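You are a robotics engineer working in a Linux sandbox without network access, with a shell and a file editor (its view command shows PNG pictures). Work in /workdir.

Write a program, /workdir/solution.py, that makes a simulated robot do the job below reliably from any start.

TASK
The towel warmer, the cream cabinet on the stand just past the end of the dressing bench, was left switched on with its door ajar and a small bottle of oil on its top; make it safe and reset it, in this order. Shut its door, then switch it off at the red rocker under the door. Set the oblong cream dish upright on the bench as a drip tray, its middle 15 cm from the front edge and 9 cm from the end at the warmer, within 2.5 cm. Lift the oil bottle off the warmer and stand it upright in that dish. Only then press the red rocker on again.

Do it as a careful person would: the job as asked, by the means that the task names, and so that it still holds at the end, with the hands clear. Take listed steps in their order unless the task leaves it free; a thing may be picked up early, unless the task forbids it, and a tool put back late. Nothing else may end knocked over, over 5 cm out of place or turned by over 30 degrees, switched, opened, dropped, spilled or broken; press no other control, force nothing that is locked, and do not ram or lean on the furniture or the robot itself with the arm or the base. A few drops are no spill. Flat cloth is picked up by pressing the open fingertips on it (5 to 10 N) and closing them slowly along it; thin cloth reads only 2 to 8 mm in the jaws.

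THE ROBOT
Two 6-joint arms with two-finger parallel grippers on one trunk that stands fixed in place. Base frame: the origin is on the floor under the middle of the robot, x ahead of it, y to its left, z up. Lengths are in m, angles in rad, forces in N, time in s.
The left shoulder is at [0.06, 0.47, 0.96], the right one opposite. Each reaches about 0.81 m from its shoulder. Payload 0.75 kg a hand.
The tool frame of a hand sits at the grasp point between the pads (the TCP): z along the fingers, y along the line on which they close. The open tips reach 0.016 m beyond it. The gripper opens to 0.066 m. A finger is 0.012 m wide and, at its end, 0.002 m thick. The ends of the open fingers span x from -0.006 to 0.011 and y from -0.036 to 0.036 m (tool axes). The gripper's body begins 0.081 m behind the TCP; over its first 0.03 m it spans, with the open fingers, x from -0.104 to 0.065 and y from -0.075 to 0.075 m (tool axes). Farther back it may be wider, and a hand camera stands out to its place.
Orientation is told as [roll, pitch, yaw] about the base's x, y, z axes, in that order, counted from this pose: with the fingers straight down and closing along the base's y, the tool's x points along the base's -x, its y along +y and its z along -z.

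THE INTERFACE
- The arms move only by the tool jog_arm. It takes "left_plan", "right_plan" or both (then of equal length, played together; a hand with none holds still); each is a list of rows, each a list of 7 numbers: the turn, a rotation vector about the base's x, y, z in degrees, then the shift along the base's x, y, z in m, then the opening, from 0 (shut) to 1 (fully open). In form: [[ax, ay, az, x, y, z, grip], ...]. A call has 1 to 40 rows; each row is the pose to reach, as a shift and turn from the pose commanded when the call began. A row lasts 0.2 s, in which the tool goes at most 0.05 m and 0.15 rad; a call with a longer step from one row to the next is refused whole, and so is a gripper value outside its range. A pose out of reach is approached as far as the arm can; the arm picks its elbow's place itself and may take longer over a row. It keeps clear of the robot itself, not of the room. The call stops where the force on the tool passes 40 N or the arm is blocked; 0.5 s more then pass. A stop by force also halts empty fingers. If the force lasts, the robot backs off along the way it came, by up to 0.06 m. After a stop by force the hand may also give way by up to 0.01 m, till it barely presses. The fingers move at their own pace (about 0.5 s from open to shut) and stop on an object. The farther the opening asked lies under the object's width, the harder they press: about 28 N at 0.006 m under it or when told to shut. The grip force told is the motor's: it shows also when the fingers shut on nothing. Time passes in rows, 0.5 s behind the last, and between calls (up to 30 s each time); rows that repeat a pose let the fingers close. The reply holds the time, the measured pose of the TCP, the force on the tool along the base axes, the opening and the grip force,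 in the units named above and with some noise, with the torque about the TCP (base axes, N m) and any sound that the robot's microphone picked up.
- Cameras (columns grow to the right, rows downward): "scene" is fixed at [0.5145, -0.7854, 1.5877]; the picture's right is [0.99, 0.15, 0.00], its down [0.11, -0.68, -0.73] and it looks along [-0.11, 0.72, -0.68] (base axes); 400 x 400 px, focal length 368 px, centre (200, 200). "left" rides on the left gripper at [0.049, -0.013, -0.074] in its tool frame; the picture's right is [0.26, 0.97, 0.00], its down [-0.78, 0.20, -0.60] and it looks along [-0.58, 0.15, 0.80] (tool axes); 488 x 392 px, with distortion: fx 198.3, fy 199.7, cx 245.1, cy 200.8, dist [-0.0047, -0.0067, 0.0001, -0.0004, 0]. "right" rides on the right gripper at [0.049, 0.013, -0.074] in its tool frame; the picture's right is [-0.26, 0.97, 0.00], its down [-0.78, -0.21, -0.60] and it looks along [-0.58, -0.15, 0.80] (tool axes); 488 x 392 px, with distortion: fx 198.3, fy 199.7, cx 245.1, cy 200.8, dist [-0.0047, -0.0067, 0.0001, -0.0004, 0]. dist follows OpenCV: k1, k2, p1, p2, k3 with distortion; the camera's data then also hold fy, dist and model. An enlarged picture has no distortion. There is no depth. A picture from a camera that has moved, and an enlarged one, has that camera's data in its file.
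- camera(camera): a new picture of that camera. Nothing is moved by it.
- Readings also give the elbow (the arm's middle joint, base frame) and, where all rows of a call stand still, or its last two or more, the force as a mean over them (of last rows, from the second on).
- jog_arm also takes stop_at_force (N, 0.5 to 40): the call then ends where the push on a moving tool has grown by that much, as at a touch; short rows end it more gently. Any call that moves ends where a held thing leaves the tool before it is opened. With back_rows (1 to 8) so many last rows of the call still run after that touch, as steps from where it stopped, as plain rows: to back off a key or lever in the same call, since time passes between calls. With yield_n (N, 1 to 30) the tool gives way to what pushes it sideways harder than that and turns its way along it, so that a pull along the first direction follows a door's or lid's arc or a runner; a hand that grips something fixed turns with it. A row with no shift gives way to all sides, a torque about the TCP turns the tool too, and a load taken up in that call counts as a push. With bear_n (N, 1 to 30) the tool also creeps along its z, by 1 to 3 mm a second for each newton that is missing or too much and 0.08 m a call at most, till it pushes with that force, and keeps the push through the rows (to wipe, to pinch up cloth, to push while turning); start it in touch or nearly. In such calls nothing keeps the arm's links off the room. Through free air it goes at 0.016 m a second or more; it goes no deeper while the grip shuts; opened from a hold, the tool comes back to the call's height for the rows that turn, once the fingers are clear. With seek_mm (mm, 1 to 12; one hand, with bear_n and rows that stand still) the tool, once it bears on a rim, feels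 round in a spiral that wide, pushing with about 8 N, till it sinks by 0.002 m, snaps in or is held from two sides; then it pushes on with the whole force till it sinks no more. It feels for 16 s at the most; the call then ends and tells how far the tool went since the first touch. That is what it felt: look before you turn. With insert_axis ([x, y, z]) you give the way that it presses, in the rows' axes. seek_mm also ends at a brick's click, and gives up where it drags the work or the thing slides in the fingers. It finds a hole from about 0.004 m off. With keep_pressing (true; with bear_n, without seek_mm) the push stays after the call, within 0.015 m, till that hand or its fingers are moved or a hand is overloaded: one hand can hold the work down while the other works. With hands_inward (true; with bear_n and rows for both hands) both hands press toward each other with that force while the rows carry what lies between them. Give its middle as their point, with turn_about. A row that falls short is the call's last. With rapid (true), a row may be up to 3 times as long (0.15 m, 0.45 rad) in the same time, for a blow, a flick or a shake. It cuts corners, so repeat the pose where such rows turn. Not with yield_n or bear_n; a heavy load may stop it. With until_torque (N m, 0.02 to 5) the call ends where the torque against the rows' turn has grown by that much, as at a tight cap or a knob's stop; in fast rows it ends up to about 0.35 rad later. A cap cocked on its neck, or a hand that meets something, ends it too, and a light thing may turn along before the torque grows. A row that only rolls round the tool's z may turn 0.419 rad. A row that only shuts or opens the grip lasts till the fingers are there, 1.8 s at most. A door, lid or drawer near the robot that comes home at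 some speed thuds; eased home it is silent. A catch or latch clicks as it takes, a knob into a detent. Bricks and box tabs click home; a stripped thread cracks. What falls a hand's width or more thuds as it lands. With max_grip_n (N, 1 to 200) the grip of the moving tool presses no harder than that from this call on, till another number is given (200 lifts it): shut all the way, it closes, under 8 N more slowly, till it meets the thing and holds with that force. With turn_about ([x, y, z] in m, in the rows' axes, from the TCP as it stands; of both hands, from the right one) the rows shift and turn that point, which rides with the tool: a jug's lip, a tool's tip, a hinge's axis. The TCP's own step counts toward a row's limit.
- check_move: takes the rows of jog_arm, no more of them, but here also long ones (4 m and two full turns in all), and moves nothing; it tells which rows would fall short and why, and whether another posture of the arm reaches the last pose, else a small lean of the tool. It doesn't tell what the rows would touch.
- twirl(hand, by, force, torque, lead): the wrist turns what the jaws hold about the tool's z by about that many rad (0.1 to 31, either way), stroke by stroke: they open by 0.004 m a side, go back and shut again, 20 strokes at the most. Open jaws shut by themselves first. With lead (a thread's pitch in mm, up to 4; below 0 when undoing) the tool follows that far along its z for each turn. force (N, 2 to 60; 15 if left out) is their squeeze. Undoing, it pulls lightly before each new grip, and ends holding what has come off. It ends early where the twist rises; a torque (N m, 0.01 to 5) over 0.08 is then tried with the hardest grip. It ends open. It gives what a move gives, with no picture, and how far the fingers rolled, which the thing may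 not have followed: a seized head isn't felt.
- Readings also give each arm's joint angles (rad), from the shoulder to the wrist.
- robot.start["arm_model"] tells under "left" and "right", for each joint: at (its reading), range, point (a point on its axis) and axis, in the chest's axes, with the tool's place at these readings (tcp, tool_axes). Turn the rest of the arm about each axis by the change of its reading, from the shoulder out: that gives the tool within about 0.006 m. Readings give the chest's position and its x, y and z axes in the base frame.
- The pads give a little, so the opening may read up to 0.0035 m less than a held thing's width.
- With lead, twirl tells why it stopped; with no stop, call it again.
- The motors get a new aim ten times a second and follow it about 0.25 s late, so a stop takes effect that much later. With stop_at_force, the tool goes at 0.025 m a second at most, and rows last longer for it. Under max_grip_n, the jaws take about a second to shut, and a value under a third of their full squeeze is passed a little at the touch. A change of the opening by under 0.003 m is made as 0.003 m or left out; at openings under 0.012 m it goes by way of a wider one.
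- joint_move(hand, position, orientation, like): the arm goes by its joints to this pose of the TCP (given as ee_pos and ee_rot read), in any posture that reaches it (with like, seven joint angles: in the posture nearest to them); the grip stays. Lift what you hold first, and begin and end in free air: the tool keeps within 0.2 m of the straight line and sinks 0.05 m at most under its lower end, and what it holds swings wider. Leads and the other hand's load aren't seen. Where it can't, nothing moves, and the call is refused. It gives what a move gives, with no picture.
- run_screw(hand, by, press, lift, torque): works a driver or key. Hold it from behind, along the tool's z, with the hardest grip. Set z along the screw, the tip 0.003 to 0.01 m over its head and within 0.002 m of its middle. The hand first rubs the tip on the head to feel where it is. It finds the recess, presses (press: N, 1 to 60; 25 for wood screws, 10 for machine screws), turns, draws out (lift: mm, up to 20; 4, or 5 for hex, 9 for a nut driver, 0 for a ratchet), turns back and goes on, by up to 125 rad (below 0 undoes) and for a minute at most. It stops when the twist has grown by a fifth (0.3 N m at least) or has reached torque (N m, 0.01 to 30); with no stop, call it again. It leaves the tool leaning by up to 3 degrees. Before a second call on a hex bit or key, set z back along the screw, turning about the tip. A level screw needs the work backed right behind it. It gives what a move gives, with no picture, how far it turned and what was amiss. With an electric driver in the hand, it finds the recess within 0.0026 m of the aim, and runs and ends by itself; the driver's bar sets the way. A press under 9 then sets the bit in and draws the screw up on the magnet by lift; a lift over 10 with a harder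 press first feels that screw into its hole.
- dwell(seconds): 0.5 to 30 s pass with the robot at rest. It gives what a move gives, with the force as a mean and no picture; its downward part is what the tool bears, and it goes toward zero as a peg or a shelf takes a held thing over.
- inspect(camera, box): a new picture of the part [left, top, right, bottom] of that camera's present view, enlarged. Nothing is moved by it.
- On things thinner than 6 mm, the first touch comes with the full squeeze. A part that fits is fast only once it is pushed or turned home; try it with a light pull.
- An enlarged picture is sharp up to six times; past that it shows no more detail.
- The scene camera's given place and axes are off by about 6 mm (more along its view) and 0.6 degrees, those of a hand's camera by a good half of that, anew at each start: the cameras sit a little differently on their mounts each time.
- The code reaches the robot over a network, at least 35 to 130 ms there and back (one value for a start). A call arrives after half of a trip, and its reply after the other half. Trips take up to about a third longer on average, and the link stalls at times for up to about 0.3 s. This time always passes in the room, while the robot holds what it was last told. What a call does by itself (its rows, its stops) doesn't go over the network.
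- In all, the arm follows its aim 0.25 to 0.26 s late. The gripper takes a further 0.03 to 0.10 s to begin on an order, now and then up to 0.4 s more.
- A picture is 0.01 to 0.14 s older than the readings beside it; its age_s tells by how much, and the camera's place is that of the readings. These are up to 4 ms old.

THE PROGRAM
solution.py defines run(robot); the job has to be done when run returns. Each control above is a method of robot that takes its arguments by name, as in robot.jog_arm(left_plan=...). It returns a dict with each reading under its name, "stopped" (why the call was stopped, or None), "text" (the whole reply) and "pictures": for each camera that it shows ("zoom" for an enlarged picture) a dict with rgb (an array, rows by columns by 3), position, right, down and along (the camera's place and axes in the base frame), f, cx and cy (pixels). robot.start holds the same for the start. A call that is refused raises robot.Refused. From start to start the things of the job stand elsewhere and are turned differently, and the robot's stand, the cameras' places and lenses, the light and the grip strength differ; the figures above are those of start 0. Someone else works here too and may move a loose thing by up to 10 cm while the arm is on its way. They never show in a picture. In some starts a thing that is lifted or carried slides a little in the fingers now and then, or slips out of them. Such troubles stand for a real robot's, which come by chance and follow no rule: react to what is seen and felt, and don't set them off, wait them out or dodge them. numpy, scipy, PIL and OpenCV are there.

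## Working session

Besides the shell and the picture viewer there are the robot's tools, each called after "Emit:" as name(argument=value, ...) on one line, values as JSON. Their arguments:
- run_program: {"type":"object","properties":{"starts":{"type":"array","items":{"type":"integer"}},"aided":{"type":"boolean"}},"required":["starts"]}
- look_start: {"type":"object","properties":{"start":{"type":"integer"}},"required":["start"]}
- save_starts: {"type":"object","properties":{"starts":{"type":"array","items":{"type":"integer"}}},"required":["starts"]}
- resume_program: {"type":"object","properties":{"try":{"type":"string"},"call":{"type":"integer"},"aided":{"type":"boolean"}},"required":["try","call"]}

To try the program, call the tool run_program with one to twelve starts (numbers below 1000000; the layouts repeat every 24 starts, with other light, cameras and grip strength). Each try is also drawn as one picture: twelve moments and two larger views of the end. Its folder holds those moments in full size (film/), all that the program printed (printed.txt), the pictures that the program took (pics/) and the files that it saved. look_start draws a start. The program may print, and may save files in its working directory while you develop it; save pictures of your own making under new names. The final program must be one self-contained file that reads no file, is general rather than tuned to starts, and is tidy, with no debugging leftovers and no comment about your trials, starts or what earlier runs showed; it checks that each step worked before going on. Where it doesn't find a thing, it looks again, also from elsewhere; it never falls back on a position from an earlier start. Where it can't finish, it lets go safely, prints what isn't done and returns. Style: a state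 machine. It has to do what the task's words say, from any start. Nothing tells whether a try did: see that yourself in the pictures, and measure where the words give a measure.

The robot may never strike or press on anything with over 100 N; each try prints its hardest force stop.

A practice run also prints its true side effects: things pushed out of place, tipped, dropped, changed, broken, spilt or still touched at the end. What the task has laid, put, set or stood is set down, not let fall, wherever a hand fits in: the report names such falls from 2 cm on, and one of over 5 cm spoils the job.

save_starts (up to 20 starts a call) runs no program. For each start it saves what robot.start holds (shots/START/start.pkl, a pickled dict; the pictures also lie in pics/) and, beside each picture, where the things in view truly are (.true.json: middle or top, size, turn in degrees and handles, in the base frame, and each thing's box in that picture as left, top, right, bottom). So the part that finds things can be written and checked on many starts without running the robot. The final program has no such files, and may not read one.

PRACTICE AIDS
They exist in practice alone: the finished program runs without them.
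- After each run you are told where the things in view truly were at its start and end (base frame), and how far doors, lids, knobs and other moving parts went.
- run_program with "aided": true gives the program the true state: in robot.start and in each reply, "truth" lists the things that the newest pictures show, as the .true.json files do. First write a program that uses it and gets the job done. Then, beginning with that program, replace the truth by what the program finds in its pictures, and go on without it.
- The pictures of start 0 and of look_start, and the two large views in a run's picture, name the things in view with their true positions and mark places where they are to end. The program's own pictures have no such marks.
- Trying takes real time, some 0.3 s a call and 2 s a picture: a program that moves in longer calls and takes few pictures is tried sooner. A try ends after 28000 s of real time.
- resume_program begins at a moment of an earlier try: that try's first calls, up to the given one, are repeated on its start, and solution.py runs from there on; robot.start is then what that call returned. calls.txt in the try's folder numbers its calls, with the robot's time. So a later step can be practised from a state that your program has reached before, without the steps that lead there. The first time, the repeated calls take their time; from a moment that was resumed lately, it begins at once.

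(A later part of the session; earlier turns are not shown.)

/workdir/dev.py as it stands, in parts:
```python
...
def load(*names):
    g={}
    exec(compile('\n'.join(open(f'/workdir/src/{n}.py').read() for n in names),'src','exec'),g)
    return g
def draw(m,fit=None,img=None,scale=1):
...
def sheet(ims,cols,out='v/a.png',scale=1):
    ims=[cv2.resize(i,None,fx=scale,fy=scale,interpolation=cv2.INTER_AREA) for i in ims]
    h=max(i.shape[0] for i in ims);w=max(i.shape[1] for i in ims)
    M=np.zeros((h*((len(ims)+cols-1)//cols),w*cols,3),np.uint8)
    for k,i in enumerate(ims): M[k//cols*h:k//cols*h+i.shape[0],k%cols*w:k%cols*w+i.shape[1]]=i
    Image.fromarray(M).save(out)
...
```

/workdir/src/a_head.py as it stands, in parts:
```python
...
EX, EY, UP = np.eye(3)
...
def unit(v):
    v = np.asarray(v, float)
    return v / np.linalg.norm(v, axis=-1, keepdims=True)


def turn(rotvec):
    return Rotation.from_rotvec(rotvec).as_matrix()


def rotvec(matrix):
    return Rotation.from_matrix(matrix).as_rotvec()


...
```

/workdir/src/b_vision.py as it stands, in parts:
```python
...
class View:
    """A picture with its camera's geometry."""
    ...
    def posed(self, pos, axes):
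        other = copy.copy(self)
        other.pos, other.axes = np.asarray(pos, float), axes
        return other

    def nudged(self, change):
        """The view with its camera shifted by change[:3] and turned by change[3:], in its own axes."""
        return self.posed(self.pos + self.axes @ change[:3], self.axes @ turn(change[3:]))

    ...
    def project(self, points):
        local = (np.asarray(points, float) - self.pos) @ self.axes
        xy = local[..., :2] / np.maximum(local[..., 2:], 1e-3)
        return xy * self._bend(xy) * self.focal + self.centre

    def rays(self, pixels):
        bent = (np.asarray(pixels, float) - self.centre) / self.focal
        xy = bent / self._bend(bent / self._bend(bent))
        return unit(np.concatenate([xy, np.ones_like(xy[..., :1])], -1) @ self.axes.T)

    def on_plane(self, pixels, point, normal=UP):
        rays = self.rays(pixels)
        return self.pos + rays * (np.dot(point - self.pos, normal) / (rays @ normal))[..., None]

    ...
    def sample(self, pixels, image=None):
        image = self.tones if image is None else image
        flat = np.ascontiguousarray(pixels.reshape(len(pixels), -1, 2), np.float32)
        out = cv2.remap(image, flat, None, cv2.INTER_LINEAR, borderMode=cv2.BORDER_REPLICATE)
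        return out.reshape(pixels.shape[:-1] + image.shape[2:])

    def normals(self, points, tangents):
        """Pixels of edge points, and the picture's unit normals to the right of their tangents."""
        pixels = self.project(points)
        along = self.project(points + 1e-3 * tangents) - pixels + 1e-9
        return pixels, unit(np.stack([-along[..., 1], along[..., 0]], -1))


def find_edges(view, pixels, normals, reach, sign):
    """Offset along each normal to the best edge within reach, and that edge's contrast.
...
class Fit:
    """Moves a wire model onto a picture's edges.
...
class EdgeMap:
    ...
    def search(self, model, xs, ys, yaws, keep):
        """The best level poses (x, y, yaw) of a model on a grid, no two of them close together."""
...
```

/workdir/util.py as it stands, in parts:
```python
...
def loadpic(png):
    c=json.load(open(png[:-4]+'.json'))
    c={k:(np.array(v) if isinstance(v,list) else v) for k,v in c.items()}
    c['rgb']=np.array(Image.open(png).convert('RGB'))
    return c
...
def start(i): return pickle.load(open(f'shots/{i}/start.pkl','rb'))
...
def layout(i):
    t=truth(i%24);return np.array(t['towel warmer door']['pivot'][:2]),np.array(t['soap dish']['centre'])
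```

View /workdir/v/a.png

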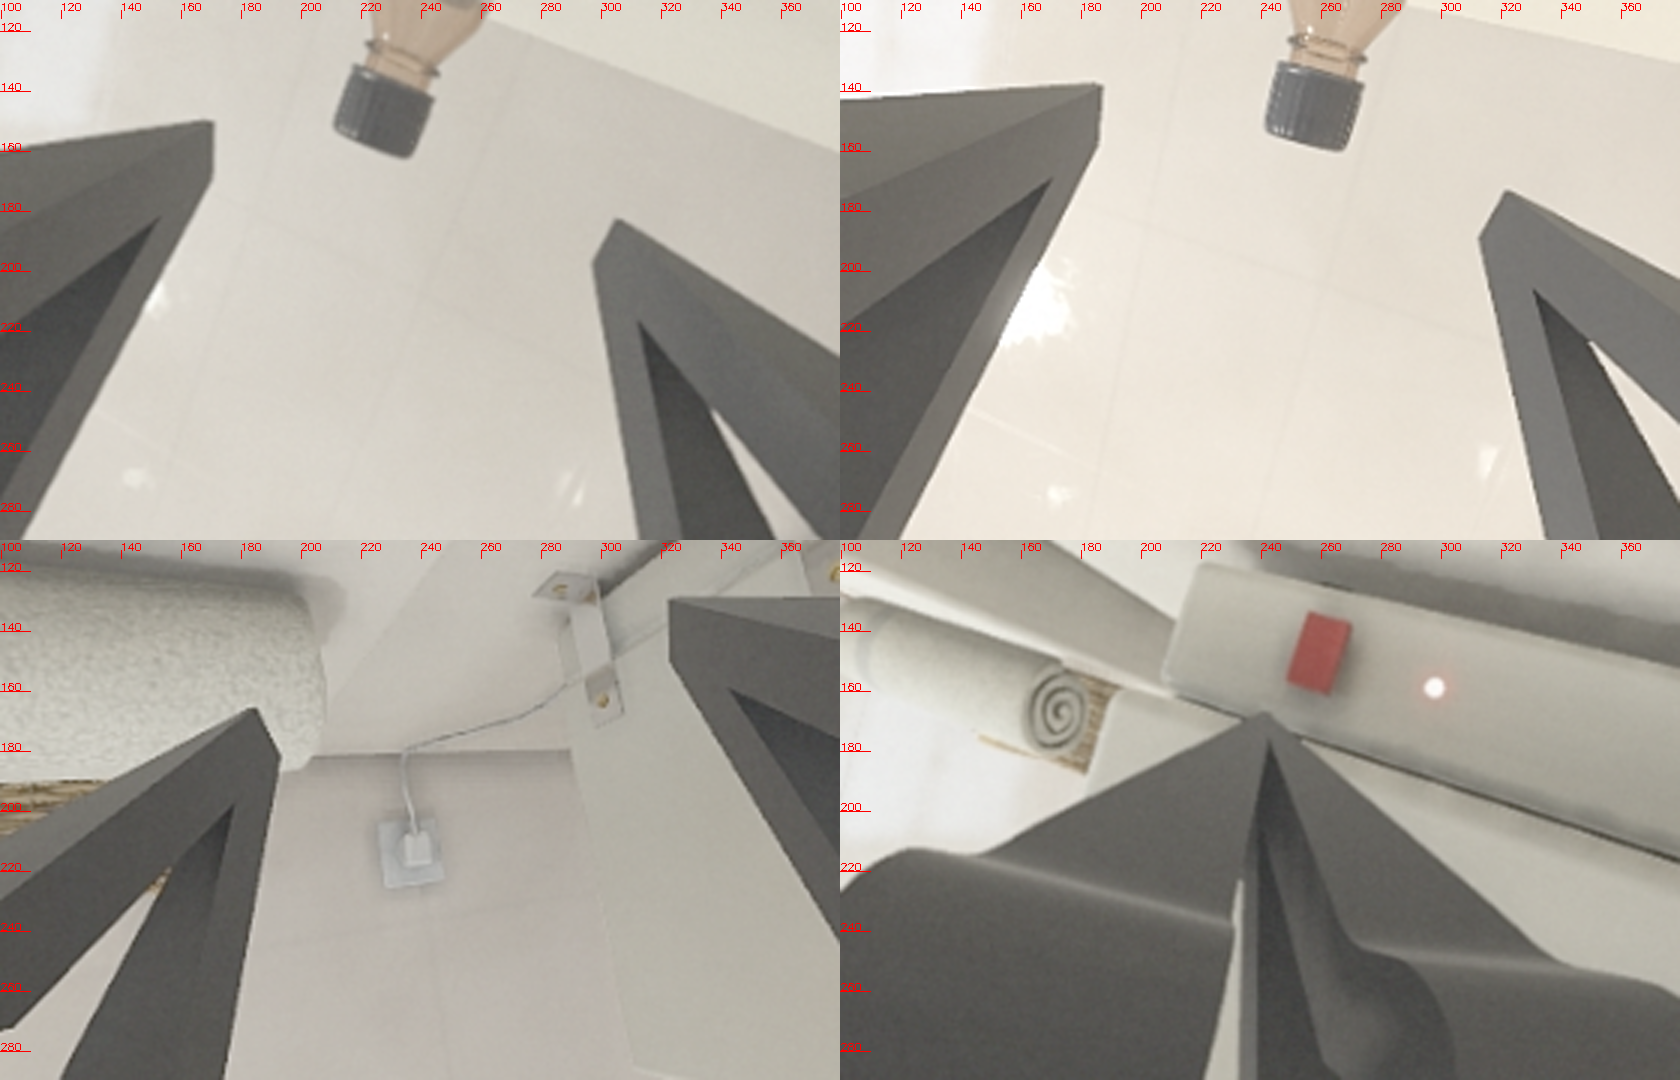

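```bash
cd /workdir; cat > ba2.py <<'EOF'
from dev import *
globals().update(load('a_head','b_vision','x_arm'))
names='x0 x1 yi yo zt a b c d'.split()
D0=dict(zip(names,[-.005,.005,.0335,.035,.016,.4,0,.4,.3]));SD=np.array([.002,.002,.001,.002,.001,.3,.05,.3,.3])
def model(view,D):
    P=[];T=[]
    for s in (-1,1):
        A=np.array([D['x1'],s*D['yi'],D['zt']]);B=np.array([D['x0'],s*D['yi'],D['zt']]);O=np.array([D['x1'],s*D['yo'],D['zt']])
        for p,q,n in ((O+.022*np.array([D['c'],s*D['d'],-1]),O,12),(A,B,8),(B,B+.03*np.array([-D['a'],s*D['b'],-1]),12)):
            t=np.linspace(.2,.8,n)[:,None] if n==8 else np.linspace(.08,.92,n)[:,None]
            P.append(p+t*(q-p));T.append(np.tile(unit(q-p)*s,(n,1)))
    P=np.vstack(P);return view,P,np.vstack(T),np.ones(len(P)),np.ones(len(P),bool)
V=[]
for side,g in (('left',1),('right',-1)):
    ax=np.array([[.2559*g,.9667,0],[-.776,.2055*g,-.5964],[-.5766,.1525*g,.8027]]).T
    for i in range(40): V.append(View(start(i)['pictures'][side]).posed([.0486,-.0129*g,-.074],ax))
sp=np.array([.004,.004,.006,.006,.006,.006])
D=dict(D0);C=[np.zeros(6) for _ in V]
for it in range(6):
    fits=[Fit(lambda c:model(v.nudged(c),D),C[k],sp,(30,20,12,8,4,3) if it<4 else (4,3),prior=np.zeros(6),faint=.04) for k,v in enumerate(V)];C=[f.values for f in fits]
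    n=len(names);N=n+6*len(V);J=[];O=[];W=[]
    for k,v in enumerate(V):
        vv,P,T,sg,U=model(v.nudged(C[k]),D);px,nr=vv.normals(P,T);off,con=find_edges(vv,px,nr,[12,8,4,3,3,3][it],sg)
        j=np.zeros((len(P),N))
        for i,nm in enumerate(names):
            D2=dict(D);D2[nm]+=1e-5;j[:,i]=((vv.project(model(vv,D2)[1])-px)*nr).sum(1)*1e5
        for i in range(6):
            c=C[k].copy();c[i]+=1e-5;j[:,n+6*k+i]=((v.nudged(c).project(P)-px)*nr).sum(1)*1e5
        J.append(j);O.append(off);W.append(con>.04)
    J=np.vstack(J);O=np.concatenate(O);W=np.concatenate(W)
    sig=np.r_[SD,np.tile(sp,len(V))];cur=np.r_[[D[a]-D0[a] for a in names],np.concatenate(C)];miss=O
    for w in (8,5,3,2,1.5,1,1,1):
        ww=W/(1+(miss/w)**2)**2*.25
        st=np.linalg.solve((J.T*ww)@J+np.diag(1/sig**2),(J.T*ww)@O-cur/sig**2);miss=O-J@st
    for i,nm in enumerate(names): D[nm]+=st[i]
    C=[C[k]+st[n+6*k:n+6*k+6] for k in range(len(V))]
    print(np.sort([f.support for f in fits])[[0,1,2,5,10,40]],np.median(abs(miss)))
print({k:round(float(v),4) for k,v in D.items()});C=np.array(C);print(C.mean(0),C.std(0),abs(C).max(0))
sheet([draw(model(V[k].nudged(C[k]),D),fits[k])[80:330,50:440] for k in np.argsort([f.support for f in fits])[[0,1,2,40]]],4)
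EOF
python3 ba2.py
```

```text
[0.2656 0.2969 0.2969 0.3125 0.3438 0.3906] 0.13727680927694758
[0.7812 0.7969 0.875  0.8906 0.9062 0.9531] 0.10134518375580959
[0.8594 0.9062 0.9062 0.9375 0.9844 1.    ] 0.09492816647438435
[0.8281 0.9062 0.9062 0.9219 1.     1.    ] 0.08559898934126761
[0.8281 0.9062 0.9062 0.9219 1.     1.    ] 0.08704921985769537
[0.8281 0.9062 0.9062 0.9219 1.     1.    ] 0.08602140414526777
{'x0': -0.0016, 'x1': 0.0078, 'yi': 0.0329, 'yo': 0.0359, 'zt': 0.0158, 'a': 0.3514, 'b': 0.0948, 'c': 0.2165, 'd': 0.3941}
[ 0.0003  0.0002  0.0004 -0.      0.0001 -0.0002] [0.0021 0.0022 0.0047 0.0005 0.0006 0.0022] [0.0067 0.0045 0.0107 0.0014 0.0018 0.0068]
```

View /workdir/v/a.png

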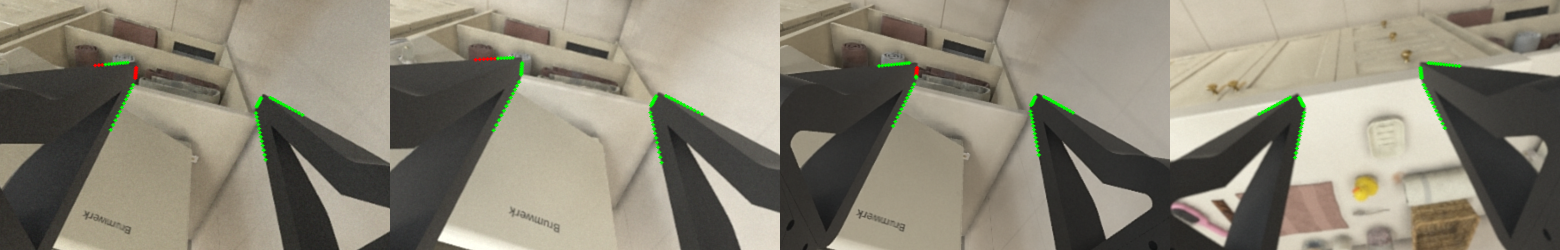

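```bash
cd /workdir; cat > an3.py <<'EOF'
from dev import *
import re
globals().update(load('a_head','b_vision','x_arm'))
def lines(v):
    g=v.tones[...,0];im=np.clip((g-3.4)*220,0,255)
    g=np.log(v.rgb.astype(np.float32).mean(-1)+25)
    im=np.clip(128+(g-cv2.GaussianBlur(g,(0,0),12))*500,0,255).astype(np.uint8)
    seg=cv2.createLineSegmentDetector().detect(im)[0].reshape(-1,2,2)
    ln=np.linalg.norm(seg[:,0]-seg[:,1],axis=1)
    dark=cv2.dilate((v.rgb.max(-1)<0.33*np.percentile(v.rgb.max(-1),80)).astype(np.float32),np.ones((13,13)))
    t=np.linspace(.1,.9,7)[None,:,None]
    k=(ln>14)&(v.sample(seg[:,:1]+t*(seg[:,1:]-seg[:,:1]),dark).mean(1)<.6)
    return seg[k],ln[k]
def manh(v):
    seg,ln=lines(v);r=v.rays(seg);n=unit(np.cross(r[:,0],r[:,1]));mid=unit(r.sum(1))
    g=np.radians(np.arange(-16,16.1,2));G=np.array([(a,b,c) for a in g for b in g for c in g]);Rs=turn(G)
    def res(Rs): return np.abs(np.einsum('gij,sj->gsi',Rs,n))/np.sqrt(1.02-np.einsum('gij,sj->gsi',Rs,mid)**2)
    w=np.minimum(ln,80)
    sc=(np.exp(-.5*(res(Rs).min(-1)/.025)**2)*w).sum(1)/w.sum()-.002*(np.linalg.norm(G,axis=1)/.05)**2
    R=Rs[sc.argmax()]
    for wd in (.03,.02,.015,.01,.01):
        e=res(R[None])[0];ax=e.argmin(1);m=n@R.T;d=np.eye(3)[ax];rr=(m*d).sum(1)
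        ww=w/(1+(e.min(1)/wd)**2)**2/40/.01**2;J=np.cross(m,d)
        H=(J.T*ww)@J+np.eye(3)/.08**2
        R=turn(np.linalg.solve(H,-(J.T*ww)@rr-rotvec(R)/.08**2))@R
    return R,np.sqrt(np.diag(np.linalg.inv(H))),seg,np.where(e.min(1)<.02,ax,-1)
if __name__=='__main__':
  np.set_printoptions(formatter={'float':lambda x:'%5.1f'%x})
  ims=[]
  for s in (19,20,27,7):
    fs=[f for f in sorted(glob.glob(f'runs/008_start{s}/pics/*.png')) if re.search('left|right',f.split('/')[-1])]
    for nm,f in zip('l0 r0 rocker top lstand dishA dishB goal rstand'.split(),fs):
        v=View(loadpic(f));R,sd,seg,ax=manh(v)
        print(s,nm.ljust(7),np.degrees(rotvec(R)),np.degrees(sd),len(seg),(ax>=0).sum())
        im=v.rgb.copy()
        for sg,a in zip(seg,ax): cv2.line(im,tuple(sg[0].astype(int).tolist()),tuple(sg[1].astype(int).tolist()),[(255,0,0),(0,200,0),(0,0,255),(255,255,0)][a],1)
        if s==19 and nm!='r0': ims.append(im)
  sheet(ims,4)
EOF
python3 an3.py
```

```text
19 l0      [ -4.8  -0.2   3.1] [  0.2   0.2   0.2] 137 44
19 r0      [ -0.3   1.2   2.6] [  0.3   0.2   0.1] 195 89
19 rocker  [ -4.4   3.2   7.4] [  0.2   0.3   0.4] 84 29
19 top     [ -7.6   2.6   2.1] [  0.2   0.4   0.3] 82 24
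19 lstand  [ -4.8   4.1   6.4] [  0.2   0.2   0.3] 135 45
19 dishA   [ -1.9   0.7   1.9] [  0.3   0.3   0.1] 178 67
19 dishB   [ -1.6   1.3   2.0] [  0.3   0.4   0.2] 108 29
19 goal    [ -2.3  -0.0   2.1] [  0.3   0.2   0.3] 90 33
19 rstand  [ -2.3  -0.8   2.0] [  0.3   0.2   0.2] 108 43
20 l0      [  1.8  -1.1   1.6] [  0.2   0.2   0.1] 125 47
20 r0      [  0.7   0.3  -1.2] [  0.2   0.1   0.1] 225 114
20 rocker  [ -0.3  -1.2  -1.3] [  0.2   0.2   0.2] 100 36
20 top     [ -0.2  -1.4   0.3] [  0.2   0.3   0.3] 94 28
20 lstand  [ -0.9  -1.1  -0.7] [  0.2   0.2   0.2] 142 53
20 dishA   [  1.9   0.0  -1.6] [  0.3   0.6   0.1] 102 33
20 dishB   [  2.1   0.6  -1.6] [  0.3   0.4   0.2] 119 31
20 goal    [  1.2   1.4  -0.4] [  0.3   0.3   0.4] 107 29
20 rstand  [  0.8   1.7  -1.5] [  0.2   0.2   0.2] 110 42
27 l0      [  0.7  -0.0  -0.1] [  0.2   0.3   0.1] 131 46
27 r0      [  0.2  -0.7   2.7] [  0.3   0.2   0.1] 195 79
27 rocker  [ -0.6   0.0  -1.3] [  0.2   0.2   0.4] 130 43
27 top     [  0.3  -0.3  -0.0] [  0.2   0.2   0.2] 129 44
27 lstand  [ -0.5  -0.2  -0.4] [  0.2   0.1   0.2] 170 66
27 dishA   [ -0.2   1.2   1.8] [  0.3   0.2   0.1] 159 78
27 dishB   [ -1.0   0.4   1.2] [  0.3   0.4   0.2] 119 48
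27 goal    [ -1.1  -1.1   0.5] [  0.2   0.2   0.4] 88 33
27 rstand  [ -0.5  -1.8   0.8] [  0.2   0.2   0.1] 126 50
7 l0      [  3.1  -0.1   0.6] [  0.2   0.3   0.3] 111 30
7 r0      [ -1.7  -1.9   1.8] [  0.3   0.2   0.1] 181 84
7 rocker  [  0.5  -0.3  -3.3] [  0.2   0.2   0.4] 96 30
7 top     [  2.2  -0.4  -0.4] [  0.2   0.3   0.3] 81 28
7 lstand  [  1.1  -1.0  -2.8] [  0.2   0.3   0.3] 116 38
7 dishA   [ -1.1  -2.8   3.1] [  0.4   0.4   0.2] 87 26
7 dishB   [ -1.5  -1.7   3.3] [  0.3   0.6   0.3] 104 32
7 goal    [ -1.0  -3.3   2.2] [  0.3   0.2   0.4] 97 38
7 rstand  [ -0.2  -3.2   2.7] [  0.2   0.2   0.2] 100 43
```

View /workdir/v/a.png

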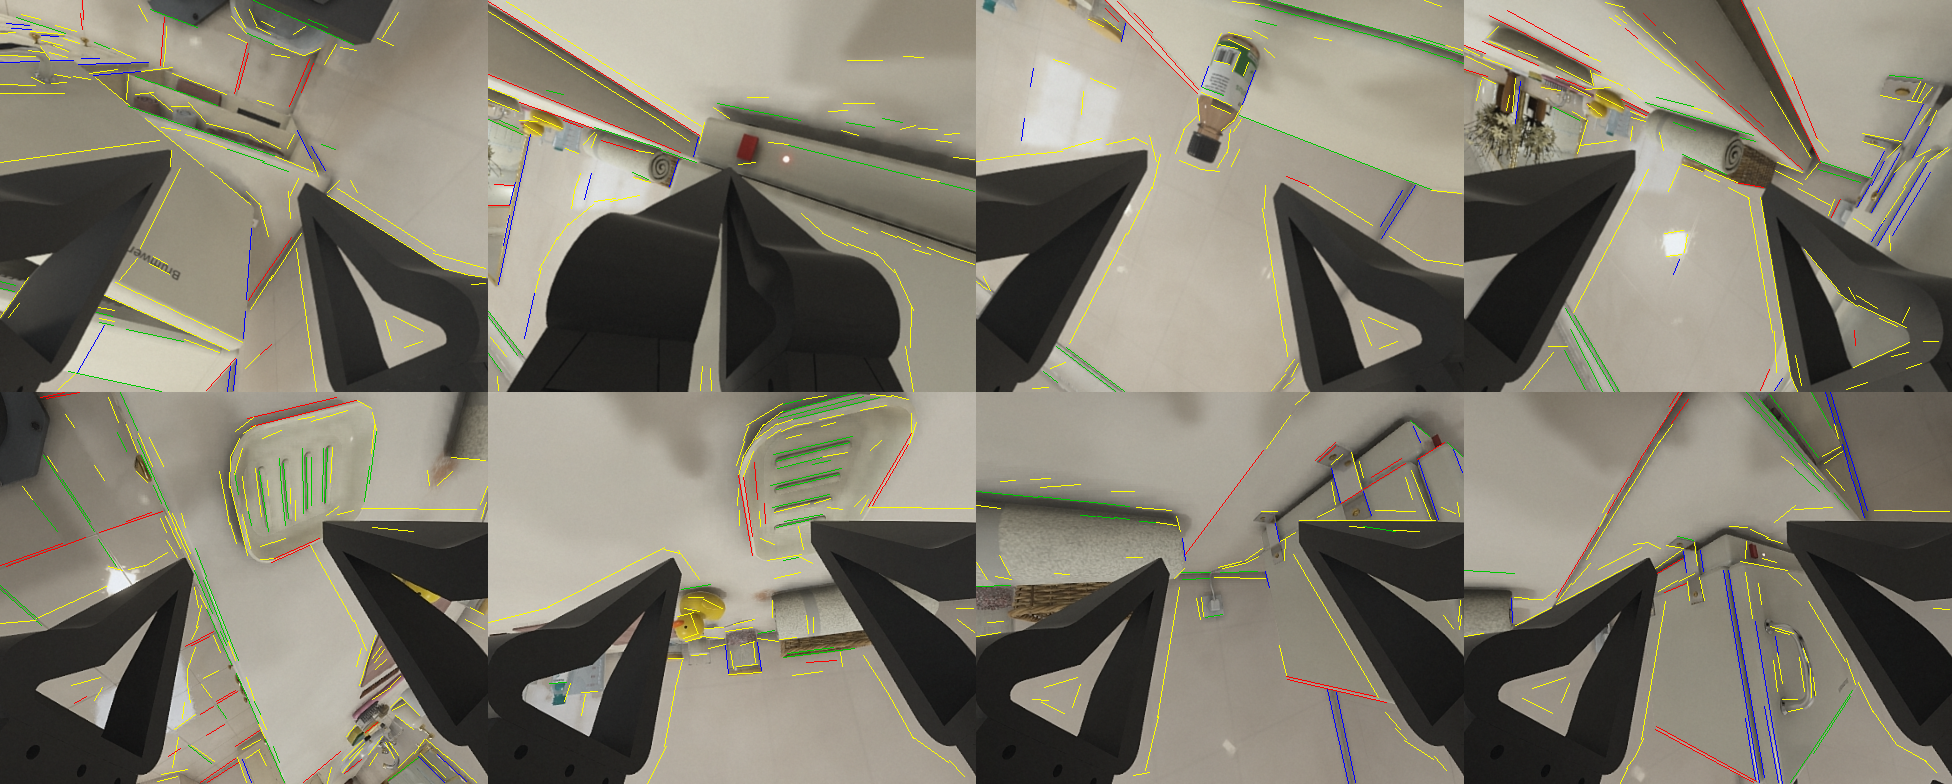

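```bash
cd /workdir; python3 - <<'EOF'
from an3 import *
D,C=pickle.load(open('ba.pkl','rb'))
def grid(im,n=300,res=.00025):
    for k in range(-8,9):
        for j in range(-8,9): cv2.circle(im,(int(n+k*.01/res),int(n+j*0.01/res)),2 if j==0 or k==0 else 1,(0,0,255),-1)
    return im
g=(np.arange(600)-300)*0.00025
v=View(loadpic('runs/005_start13/pics/001_zoom.png')).nudged(C[13])
c=np.array([.475,.13,.834])
ims=[grid(v.sample(v.project(c-g[None,:,None]*EY-g[:,None,None]*UP),v.rgb))]
for s,f in ((19,'runs/008_start19/pics/017_left.png'),(20,'runs/008_start20/pics/018_left.png')):
    v=View(loadpic(f));R=manh(v)[0];v=v.posed(v.pos,R@v.axes)
    a=v.rgb.astype(float);yy,xx=np.nonzero((a[...,0]>2*a[...,1]+10)&(np.arange(488)>200))
    c=v.on_plane(np.array([xx.mean(),yy.mean()]),np.r_[layout(s)[0],0]+[.012,0,0],EX);print(c-np.r_[layout(s)[0],0])
    ims.append(grid(v.sample(v.project(c-g[None,:,None]*EY-g[:,None,None]*UP),v.rgb)))
sheet([i[130:470] for i in ims],3)
EOF
```

```text
[ 0.012  -0.3723  0.8352]
[ 0.012  -0.3445  0.8338]
```

View /workdir/v/a.png

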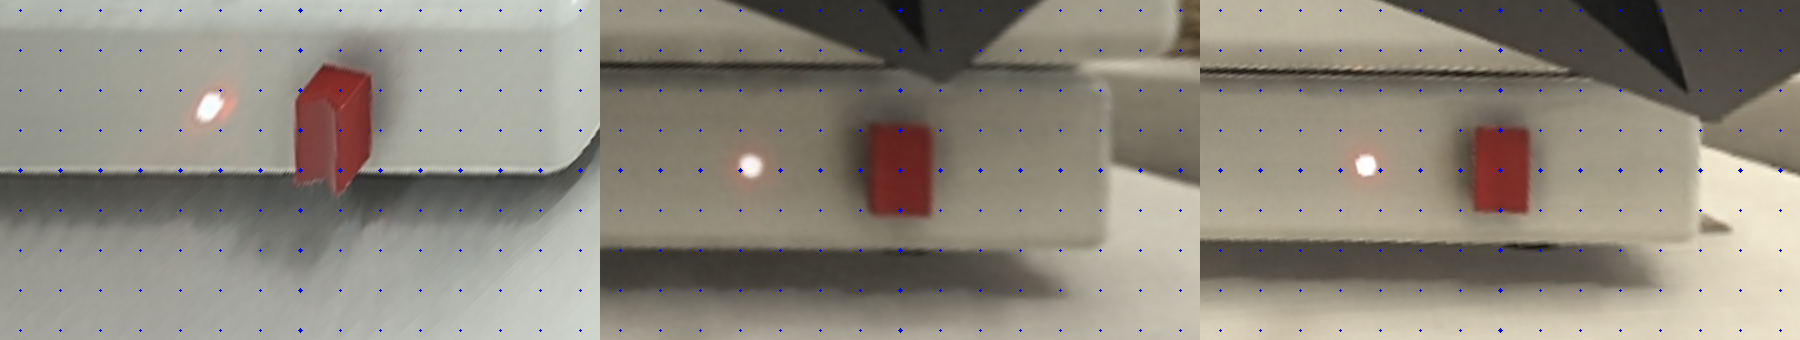

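```bash
cd /workdir; ls; echo; cat src/a_head.py; cat src/b_vision.py
```

```text
an1.py
an2.py
an3.py
ba.pkl
ba.py
ba2.py
dev.py
mk.sh
mont.py
pics
runs
shots
solution.py
src
start0
util.py
v

"""Make a towel warmer safe and reset it.

A state machine shuts the door, switches the warmer off, sets the dish at its place on the
bench, stands the oil bottle in the dish and switches the warmer on again. The fixed camera
finds the furniture and checks every step; the hand cameras guide the last centimetres.
"""
import copy

import cv2
import numpy as np
from scipy.spatial.transform import Rotation

EX, EY, UP = np.eye(3)


class Trouble(Exception):
    """A step cannot be done."""


def unit(v):
    v = np.asarray(v, float)
    return v / np.linalg.norm(v, axis=-1, keepdims=True)


def turn(rotvec):
    return Rotation.from_rotvec(rotvec).as_matrix()


def rotvec(matrix):
    return Rotation.from_matrix(matrix).as_rotvec()


def spin(angle):
    c, s = np.cos(angle), np.sin(angle)
    return np.array([[c, -s, 0.0], [s, c, 0.0], [0.0, 0.0, 1.0]])


def place(pose, local):
    """Base-frame points of points given in the level frame pose = (x, y, yaw)."""
    return np.asarray(local, float) @ spin(pose[2]).T + [pose[0], pose[1], 0.0]


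def unplace(pose, points):
    return (np.asarray(points, float) - [pose[0], pose[1], 0.0]) @ spin(pose[2])


# ------------------------------------------------------------------ pictures and edge fitting

class View:
    """A picture with its camera's geometry."""

    def __init__(self, picture):
        self.rgb = np.asarray(picture["rgb"])
        self.pos = np.array(picture["position"], float)
        u, _, vt = np.linalg.svd(np.array([picture[k] for k in ("right", "down", "along")], float).T)
        self.axes = u @ vt
        self.focal = np.array([picture["f"], picture.get("fy", picture["f"])], float)
        self.centre = np.array([picture["cx"], picture["cy"]], float) - 0.5
        self.radial = np.array(picture.get("dist", (0.0, 0.0)), float)[:2]
        log = cv2.GaussianBlur(np.log(self.rgb.astype(np.float32) + 25.0), (0, 0), 0.8)
        r, g, b = cv2.split(log)
        tints = cv2.GaussianBlur(cv2.merge([g - r, (r + g) / 2 - b]), (0, 0), 1.0)
        self.tones = np.dstack([(r + 2 * g + b) / 4, 1.5 * tints])

    def posed(self, pos, axes):
        other = copy.copy(self)
        other.pos, other.axes = np.asarray(pos, float), axes
        return other

    def nudged(self, change):
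        """The view with its camera shifted by change[:3] and turned by change[3:], in its own axes."""
        return self.posed(self.pos + self.axes @ change[:3], self.axes @ turn(change[3:]))

    def _bend(self, xy):
        r2 = np.minimum((xy ** 2).sum(-1, keepdims=True), 4.0)
        return 1 + r2 * (self.radial[0] + r2 * self.radial[1])

    def project(self, points):
        local = (np.asarray(points, float) - self.pos) @ self.axes
        xy = local[..., :2] / np.maximum(local[..., 2:], 1e-3)
        return xy * self._bend(xy) * self.focal + self.centre

    def rays(self, pixels):
        bent = (np.asarray(pixels, float) - self.centre) / self.focal
        xy = bent / self._bend(bent / self._bend(bent))
        return unit(np.concatenate([xy, np.ones_like(xy[..., :1])], -1) @ self.axes.T)

    def on_plane(self, pixels, point, normal=UP):
        rays = self.rays(pixels)
        return self.pos + rays * (np.dot(point - self.pos, normal) / (rays @ normal))[..., None]

    def holds(self, pixels, margin=3):
        height, width = self.rgb.shape[:2]
        return ((pixels >= margin) & (pixels <= [width - 1 - margin, height - 1 - margin])).all(-1)

    def scale(self, point):
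        """Pixels per metre at a point."""
        return self.focal[0] / max(np.dot(point - self.pos, self.axes[:, 2]), 1e-3)

    def sample(self, pixels, image=None):
        image = self.tones if image is None else image
        flat = np.ascontiguousarray(pixels.reshape(len(pixels), -1, 2), np.float32)
        out = cv2.remap(image, flat, None, cv2.INTER_LINEAR, borderMode=cv2.BORDER_REPLICATE)
        return out.reshape(pixels.shape[:-1] + image.shape[2:])

    def normals(self, points, tangents):
        """Pixels of edge points, and the picture's unit normals to the right of their tangents."""
        pixels = self.project(points)
        along = self.project(points + 1e-3 * tangents) - pixels + 1e-9
        return pixels, unit(np.stack([-along[..., 1], along[..., 0]], -1))


def find_edges(view, pixels, normals, reach, sign):
    """Offset along each normal to the best edge within reach, and that edge's contrast.

    sign is +1 where the picture has to grow brighter along the normal, -1 darker, 0 either.
    """
    steps = np.arange(-np.ceil(reach) - 1, np.ceil(reach) + 1.1, 0.5)
    sides = np.stack([normals[:, 1], -normals[:, 0]], -1)
    grid = (pixels[:, None, None] + steps[None, :, None, None] * normals[:, None, None]
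            + np.array([-2.0, 0.0, 2.0])[None, None, :, None] * sides[:, None, None])
    profile = view.sample(grid).mean(2)
    slope = profile[:, 2:] - profile[:, :-2]
    steps = steps[1:-1]
    strength = np.where(sign[:, None] == 0, np.linalg.norm(slope, axis=-1),
                        np.maximum(sign[:, None] * slope[..., 0], 0.0))
    inner = strength[:, 1:-1]
    peak = (inner >= strength[:, :-2]) & (inner > strength[:, 2:])
    merit = peak * np.sqrt(inner) * np.exp(-0.5 * (steps[1:-1] / reach) ** 2)
    best, rows = merit.argmax(1) + 1, np.arange(len(pixels))
    before, top, after = (strength[rows, best + k] for k in (-1, 0, 1))
    offset = steps[best] + 0.25 * np.clip((before - after) / (before - 2 * top + after - 1e-9), -1, 1)
    return offset, top * (merit.max(1) > 0) * view.holds(pixels)


class Fit:
    """Moves a wire model onto a picture's edges.

    model(values) gives (view, points, tangents, sign, usable); spread is how far the values
    may lie from prior. support is the share of usable points that found an edge.
    """

    def __init__(self, model, start, spread, reaches, prior=None, faint=0.012):
        values, spread = np.array(start, float), np.array(spread, float)
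        prior = values.copy() if prior is None else np.array(prior, float)
        for reach in reaches:
            view, points, tangents, sign, usable = model(values)
            pixels, normals = view.normals(points, tangents)
            offset, contrast = find_edges(view, pixels, normals, reach, sign)
            trust = usable * np.clip(contrast / faint - 0.5, 0.0, 1.0)
            slopes = np.empty((len(points), len(values)))
            for k, nudge in enumerate(np.diag(spread * 1e-3)):
                moved, shifted = model(values + nudge)[:2]
                slopes[:, k] = ((moved.project(shifted) - pixels) * normals).sum(1) * 1e3
            step, miss = np.zeros(len(values)), offset
            for width in np.maximum(np.array([1.0, 0.5, 0.3, 0.2, 0.2]) * reach, 0.6):
                weighted = slopes.T * (0.25 * trust / (1 + (miss / width) ** 2) ** 2)
                step = np.linalg.solve(weighted @ slopes + np.eye(len(values)),
                                       weighted @ offset + (prior - values) / spread)
                miss = offset - slopes @ step
            values = values + step * spread
        self.values = values
        self.seen = usable & view.holds(pixels)
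        self.hits = self.seen & (trust > 0.5) & (np.abs(miss) < 1.5)
        self.support = self.share(slice(None))

    def share(self, part):
        return self.hits[part].sum() / max(self.seen[part].sum(), 1)


class EdgeMap:
    """How near each pixel lies to an edge of each direction, for searching over many poses."""

    BINS = 12

    def __init__(self, view, blur, full=0.03):
        gx = cv2.Sobel(view.tones, cv2.CV_32F, 1, 0, scale=0.125)
        gy = cv2.Sobel(view.tones, cv2.CV_32F, 0, 1, scale=0.125)
        xx, xy, yy = (cv2.GaussianBlur(a.sum(-1), (0, 0), 1.2) for a in (gx * gx, gx * gy, gy * gy))
        power = np.sqrt(np.hypot(xx - yy, 2 * xy))
        angle = 0.5 * np.arctan2(2 * xy, xx - yy)
        level = np.clip((power - np.median(power)) / full, 0.0, 1.0)
        disc = cv2.getStructuringElement(cv2.MORPH_ELLIPSE, (2 * int(blur) + 1,) * 2)
        maps = []
        for k in range(self.BINS):
            layer = (level * np.cos(angle - k * np.pi / self.BINS) ** 24).astype(np.float32)
            maps.append(cv2.GaussianBlur(cv2.dilate(layer, disc), (0, 0), blur))
        self.maps = np.array(maps)
        self.maps -= 0.5 * self.maps.mean(0)
        self.view = view

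    def rate(self, points, tangents, shifts):
        """The mean nearness to edges of the model's points under each of the shifts."""
        scores = []
        for part in np.array_split(shifts, 1 + len(shifts) * len(points) // 200000):
            pixels, normals = self.view.normals(points + part[:, None], tangents)
            inside = self.view.holds(pixels)
            u, v = np.moveaxis(np.rint(pixels * inside[..., None]).astype(int), -1, 0)
            bins = np.rint(np.arctan2(normals[..., 1], normals[..., 0]) * self.BINS / np.pi).astype(int)
            scores.append((self.maps[bins % self.BINS, v, u] * inside).mean(1))
        return np.concatenate(scores)

    def search(self, model, xs, ys, yaws, keep):
        """The best level poses (x, y, yaw) of a model on a grid, no two of them close together."""
        shifts = np.array([(x, y, 0.0) for x in xs for y in ys])
        middle = shifts.mean(0)
        scores = []
        for yaw in yaws:
            _, points, tangents, _, usable = model((middle[0], middle[1], yaw))
            scores.append(self.rate(points[usable] - middle, tangents[usable], shifts))
        best, best_yaw, poses = np.max(scores, 0), np.argmax(scores, 0), []
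        for _ in range(keep):
            k = best.argmax()
            poses.append(np.array([shifts[k, 0], shifts[k, 1], yaws[best_yaw[k]]]))
            best[np.linalg.norm(shifts - shifts[k], axis=1) < 0.025] = -np.inf
        return poses


class Box:
    """A box with rounded edges between two corners, in the level frame pose."""

    def __init__(self, low, high, radius, pose=(0.0, 0.0, 0.0)):
        self.low, self.high, self.radius, self.pose = np.array(low), np.array(high), radius, pose

    def edge(self, eye, faces, count, span=(0.05, 0.95)):
        """Points, tangents and visibility of the edge between two faces, named as in '-x+z'."""
        normals = [(1 if faces[k] == "+" else -1) * np.eye(3)["xyz".index(faces[k + 1])] for k in (0, 2)]
        outward, tangent = normals[0] + normals[1], np.cross(*normals)
        share = (outward + 1) / 2 + np.outer(np.linspace(*span, count) - 0.5, np.abs(tangent))
        corner = self.low + share * (self.high - self.low)
        eye = unplace(self.pose, eye)
        facing = [np.dot(eye - corner[0], n) > 0 for n in normals]
        grazing = unit(np.cross(tangent, eye - corner[0]))
        bulge = unit(outward) if all(facing) else grazing * np.sign(grazing @ outward)
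        points = place(self.pose, corner + self.radius * (bulge - outward))
        tangent = spin(self.pose[2]) @ tangent * np.sign(grazing @ outward)
        return points, np.tile(tangent, (count, 1)), np.full(count, any(facing)), np.full(count, all(facing))

    def hides(self, eye, points):
        eye, way = unplace(self.pose, eye), unplace(self.pose, points) - unplace(self.pose, eye) + 1e-12
        ends = np.array([(self.low - eye) / way, (self.high - eye) / way])
        enter, leave = ends.min(0).max(1), ends.max(0).min(1)
        return (enter < leave) & (enter < 1) & (leave > 0)


def wire(view, edges, blockers=(), dark=False):
    """A model for Fit from (box, faces, count[, span]); dark boxes stand out on a brighter ground."""
    parts = []
    for box, *which in edges:
        points, tangents, usable, crease = box.edge(view.pos, *which)
        for other in blockers:
            if other is not box:
                usable &= ~other.hides(view.pos, points)
        parts.append((points, tangents, np.full(len(points), 1.0 * dark), usable & ~(crease & dark)))
    return (view, *(np.concatenate(a) for a in zip(*parts)))
```

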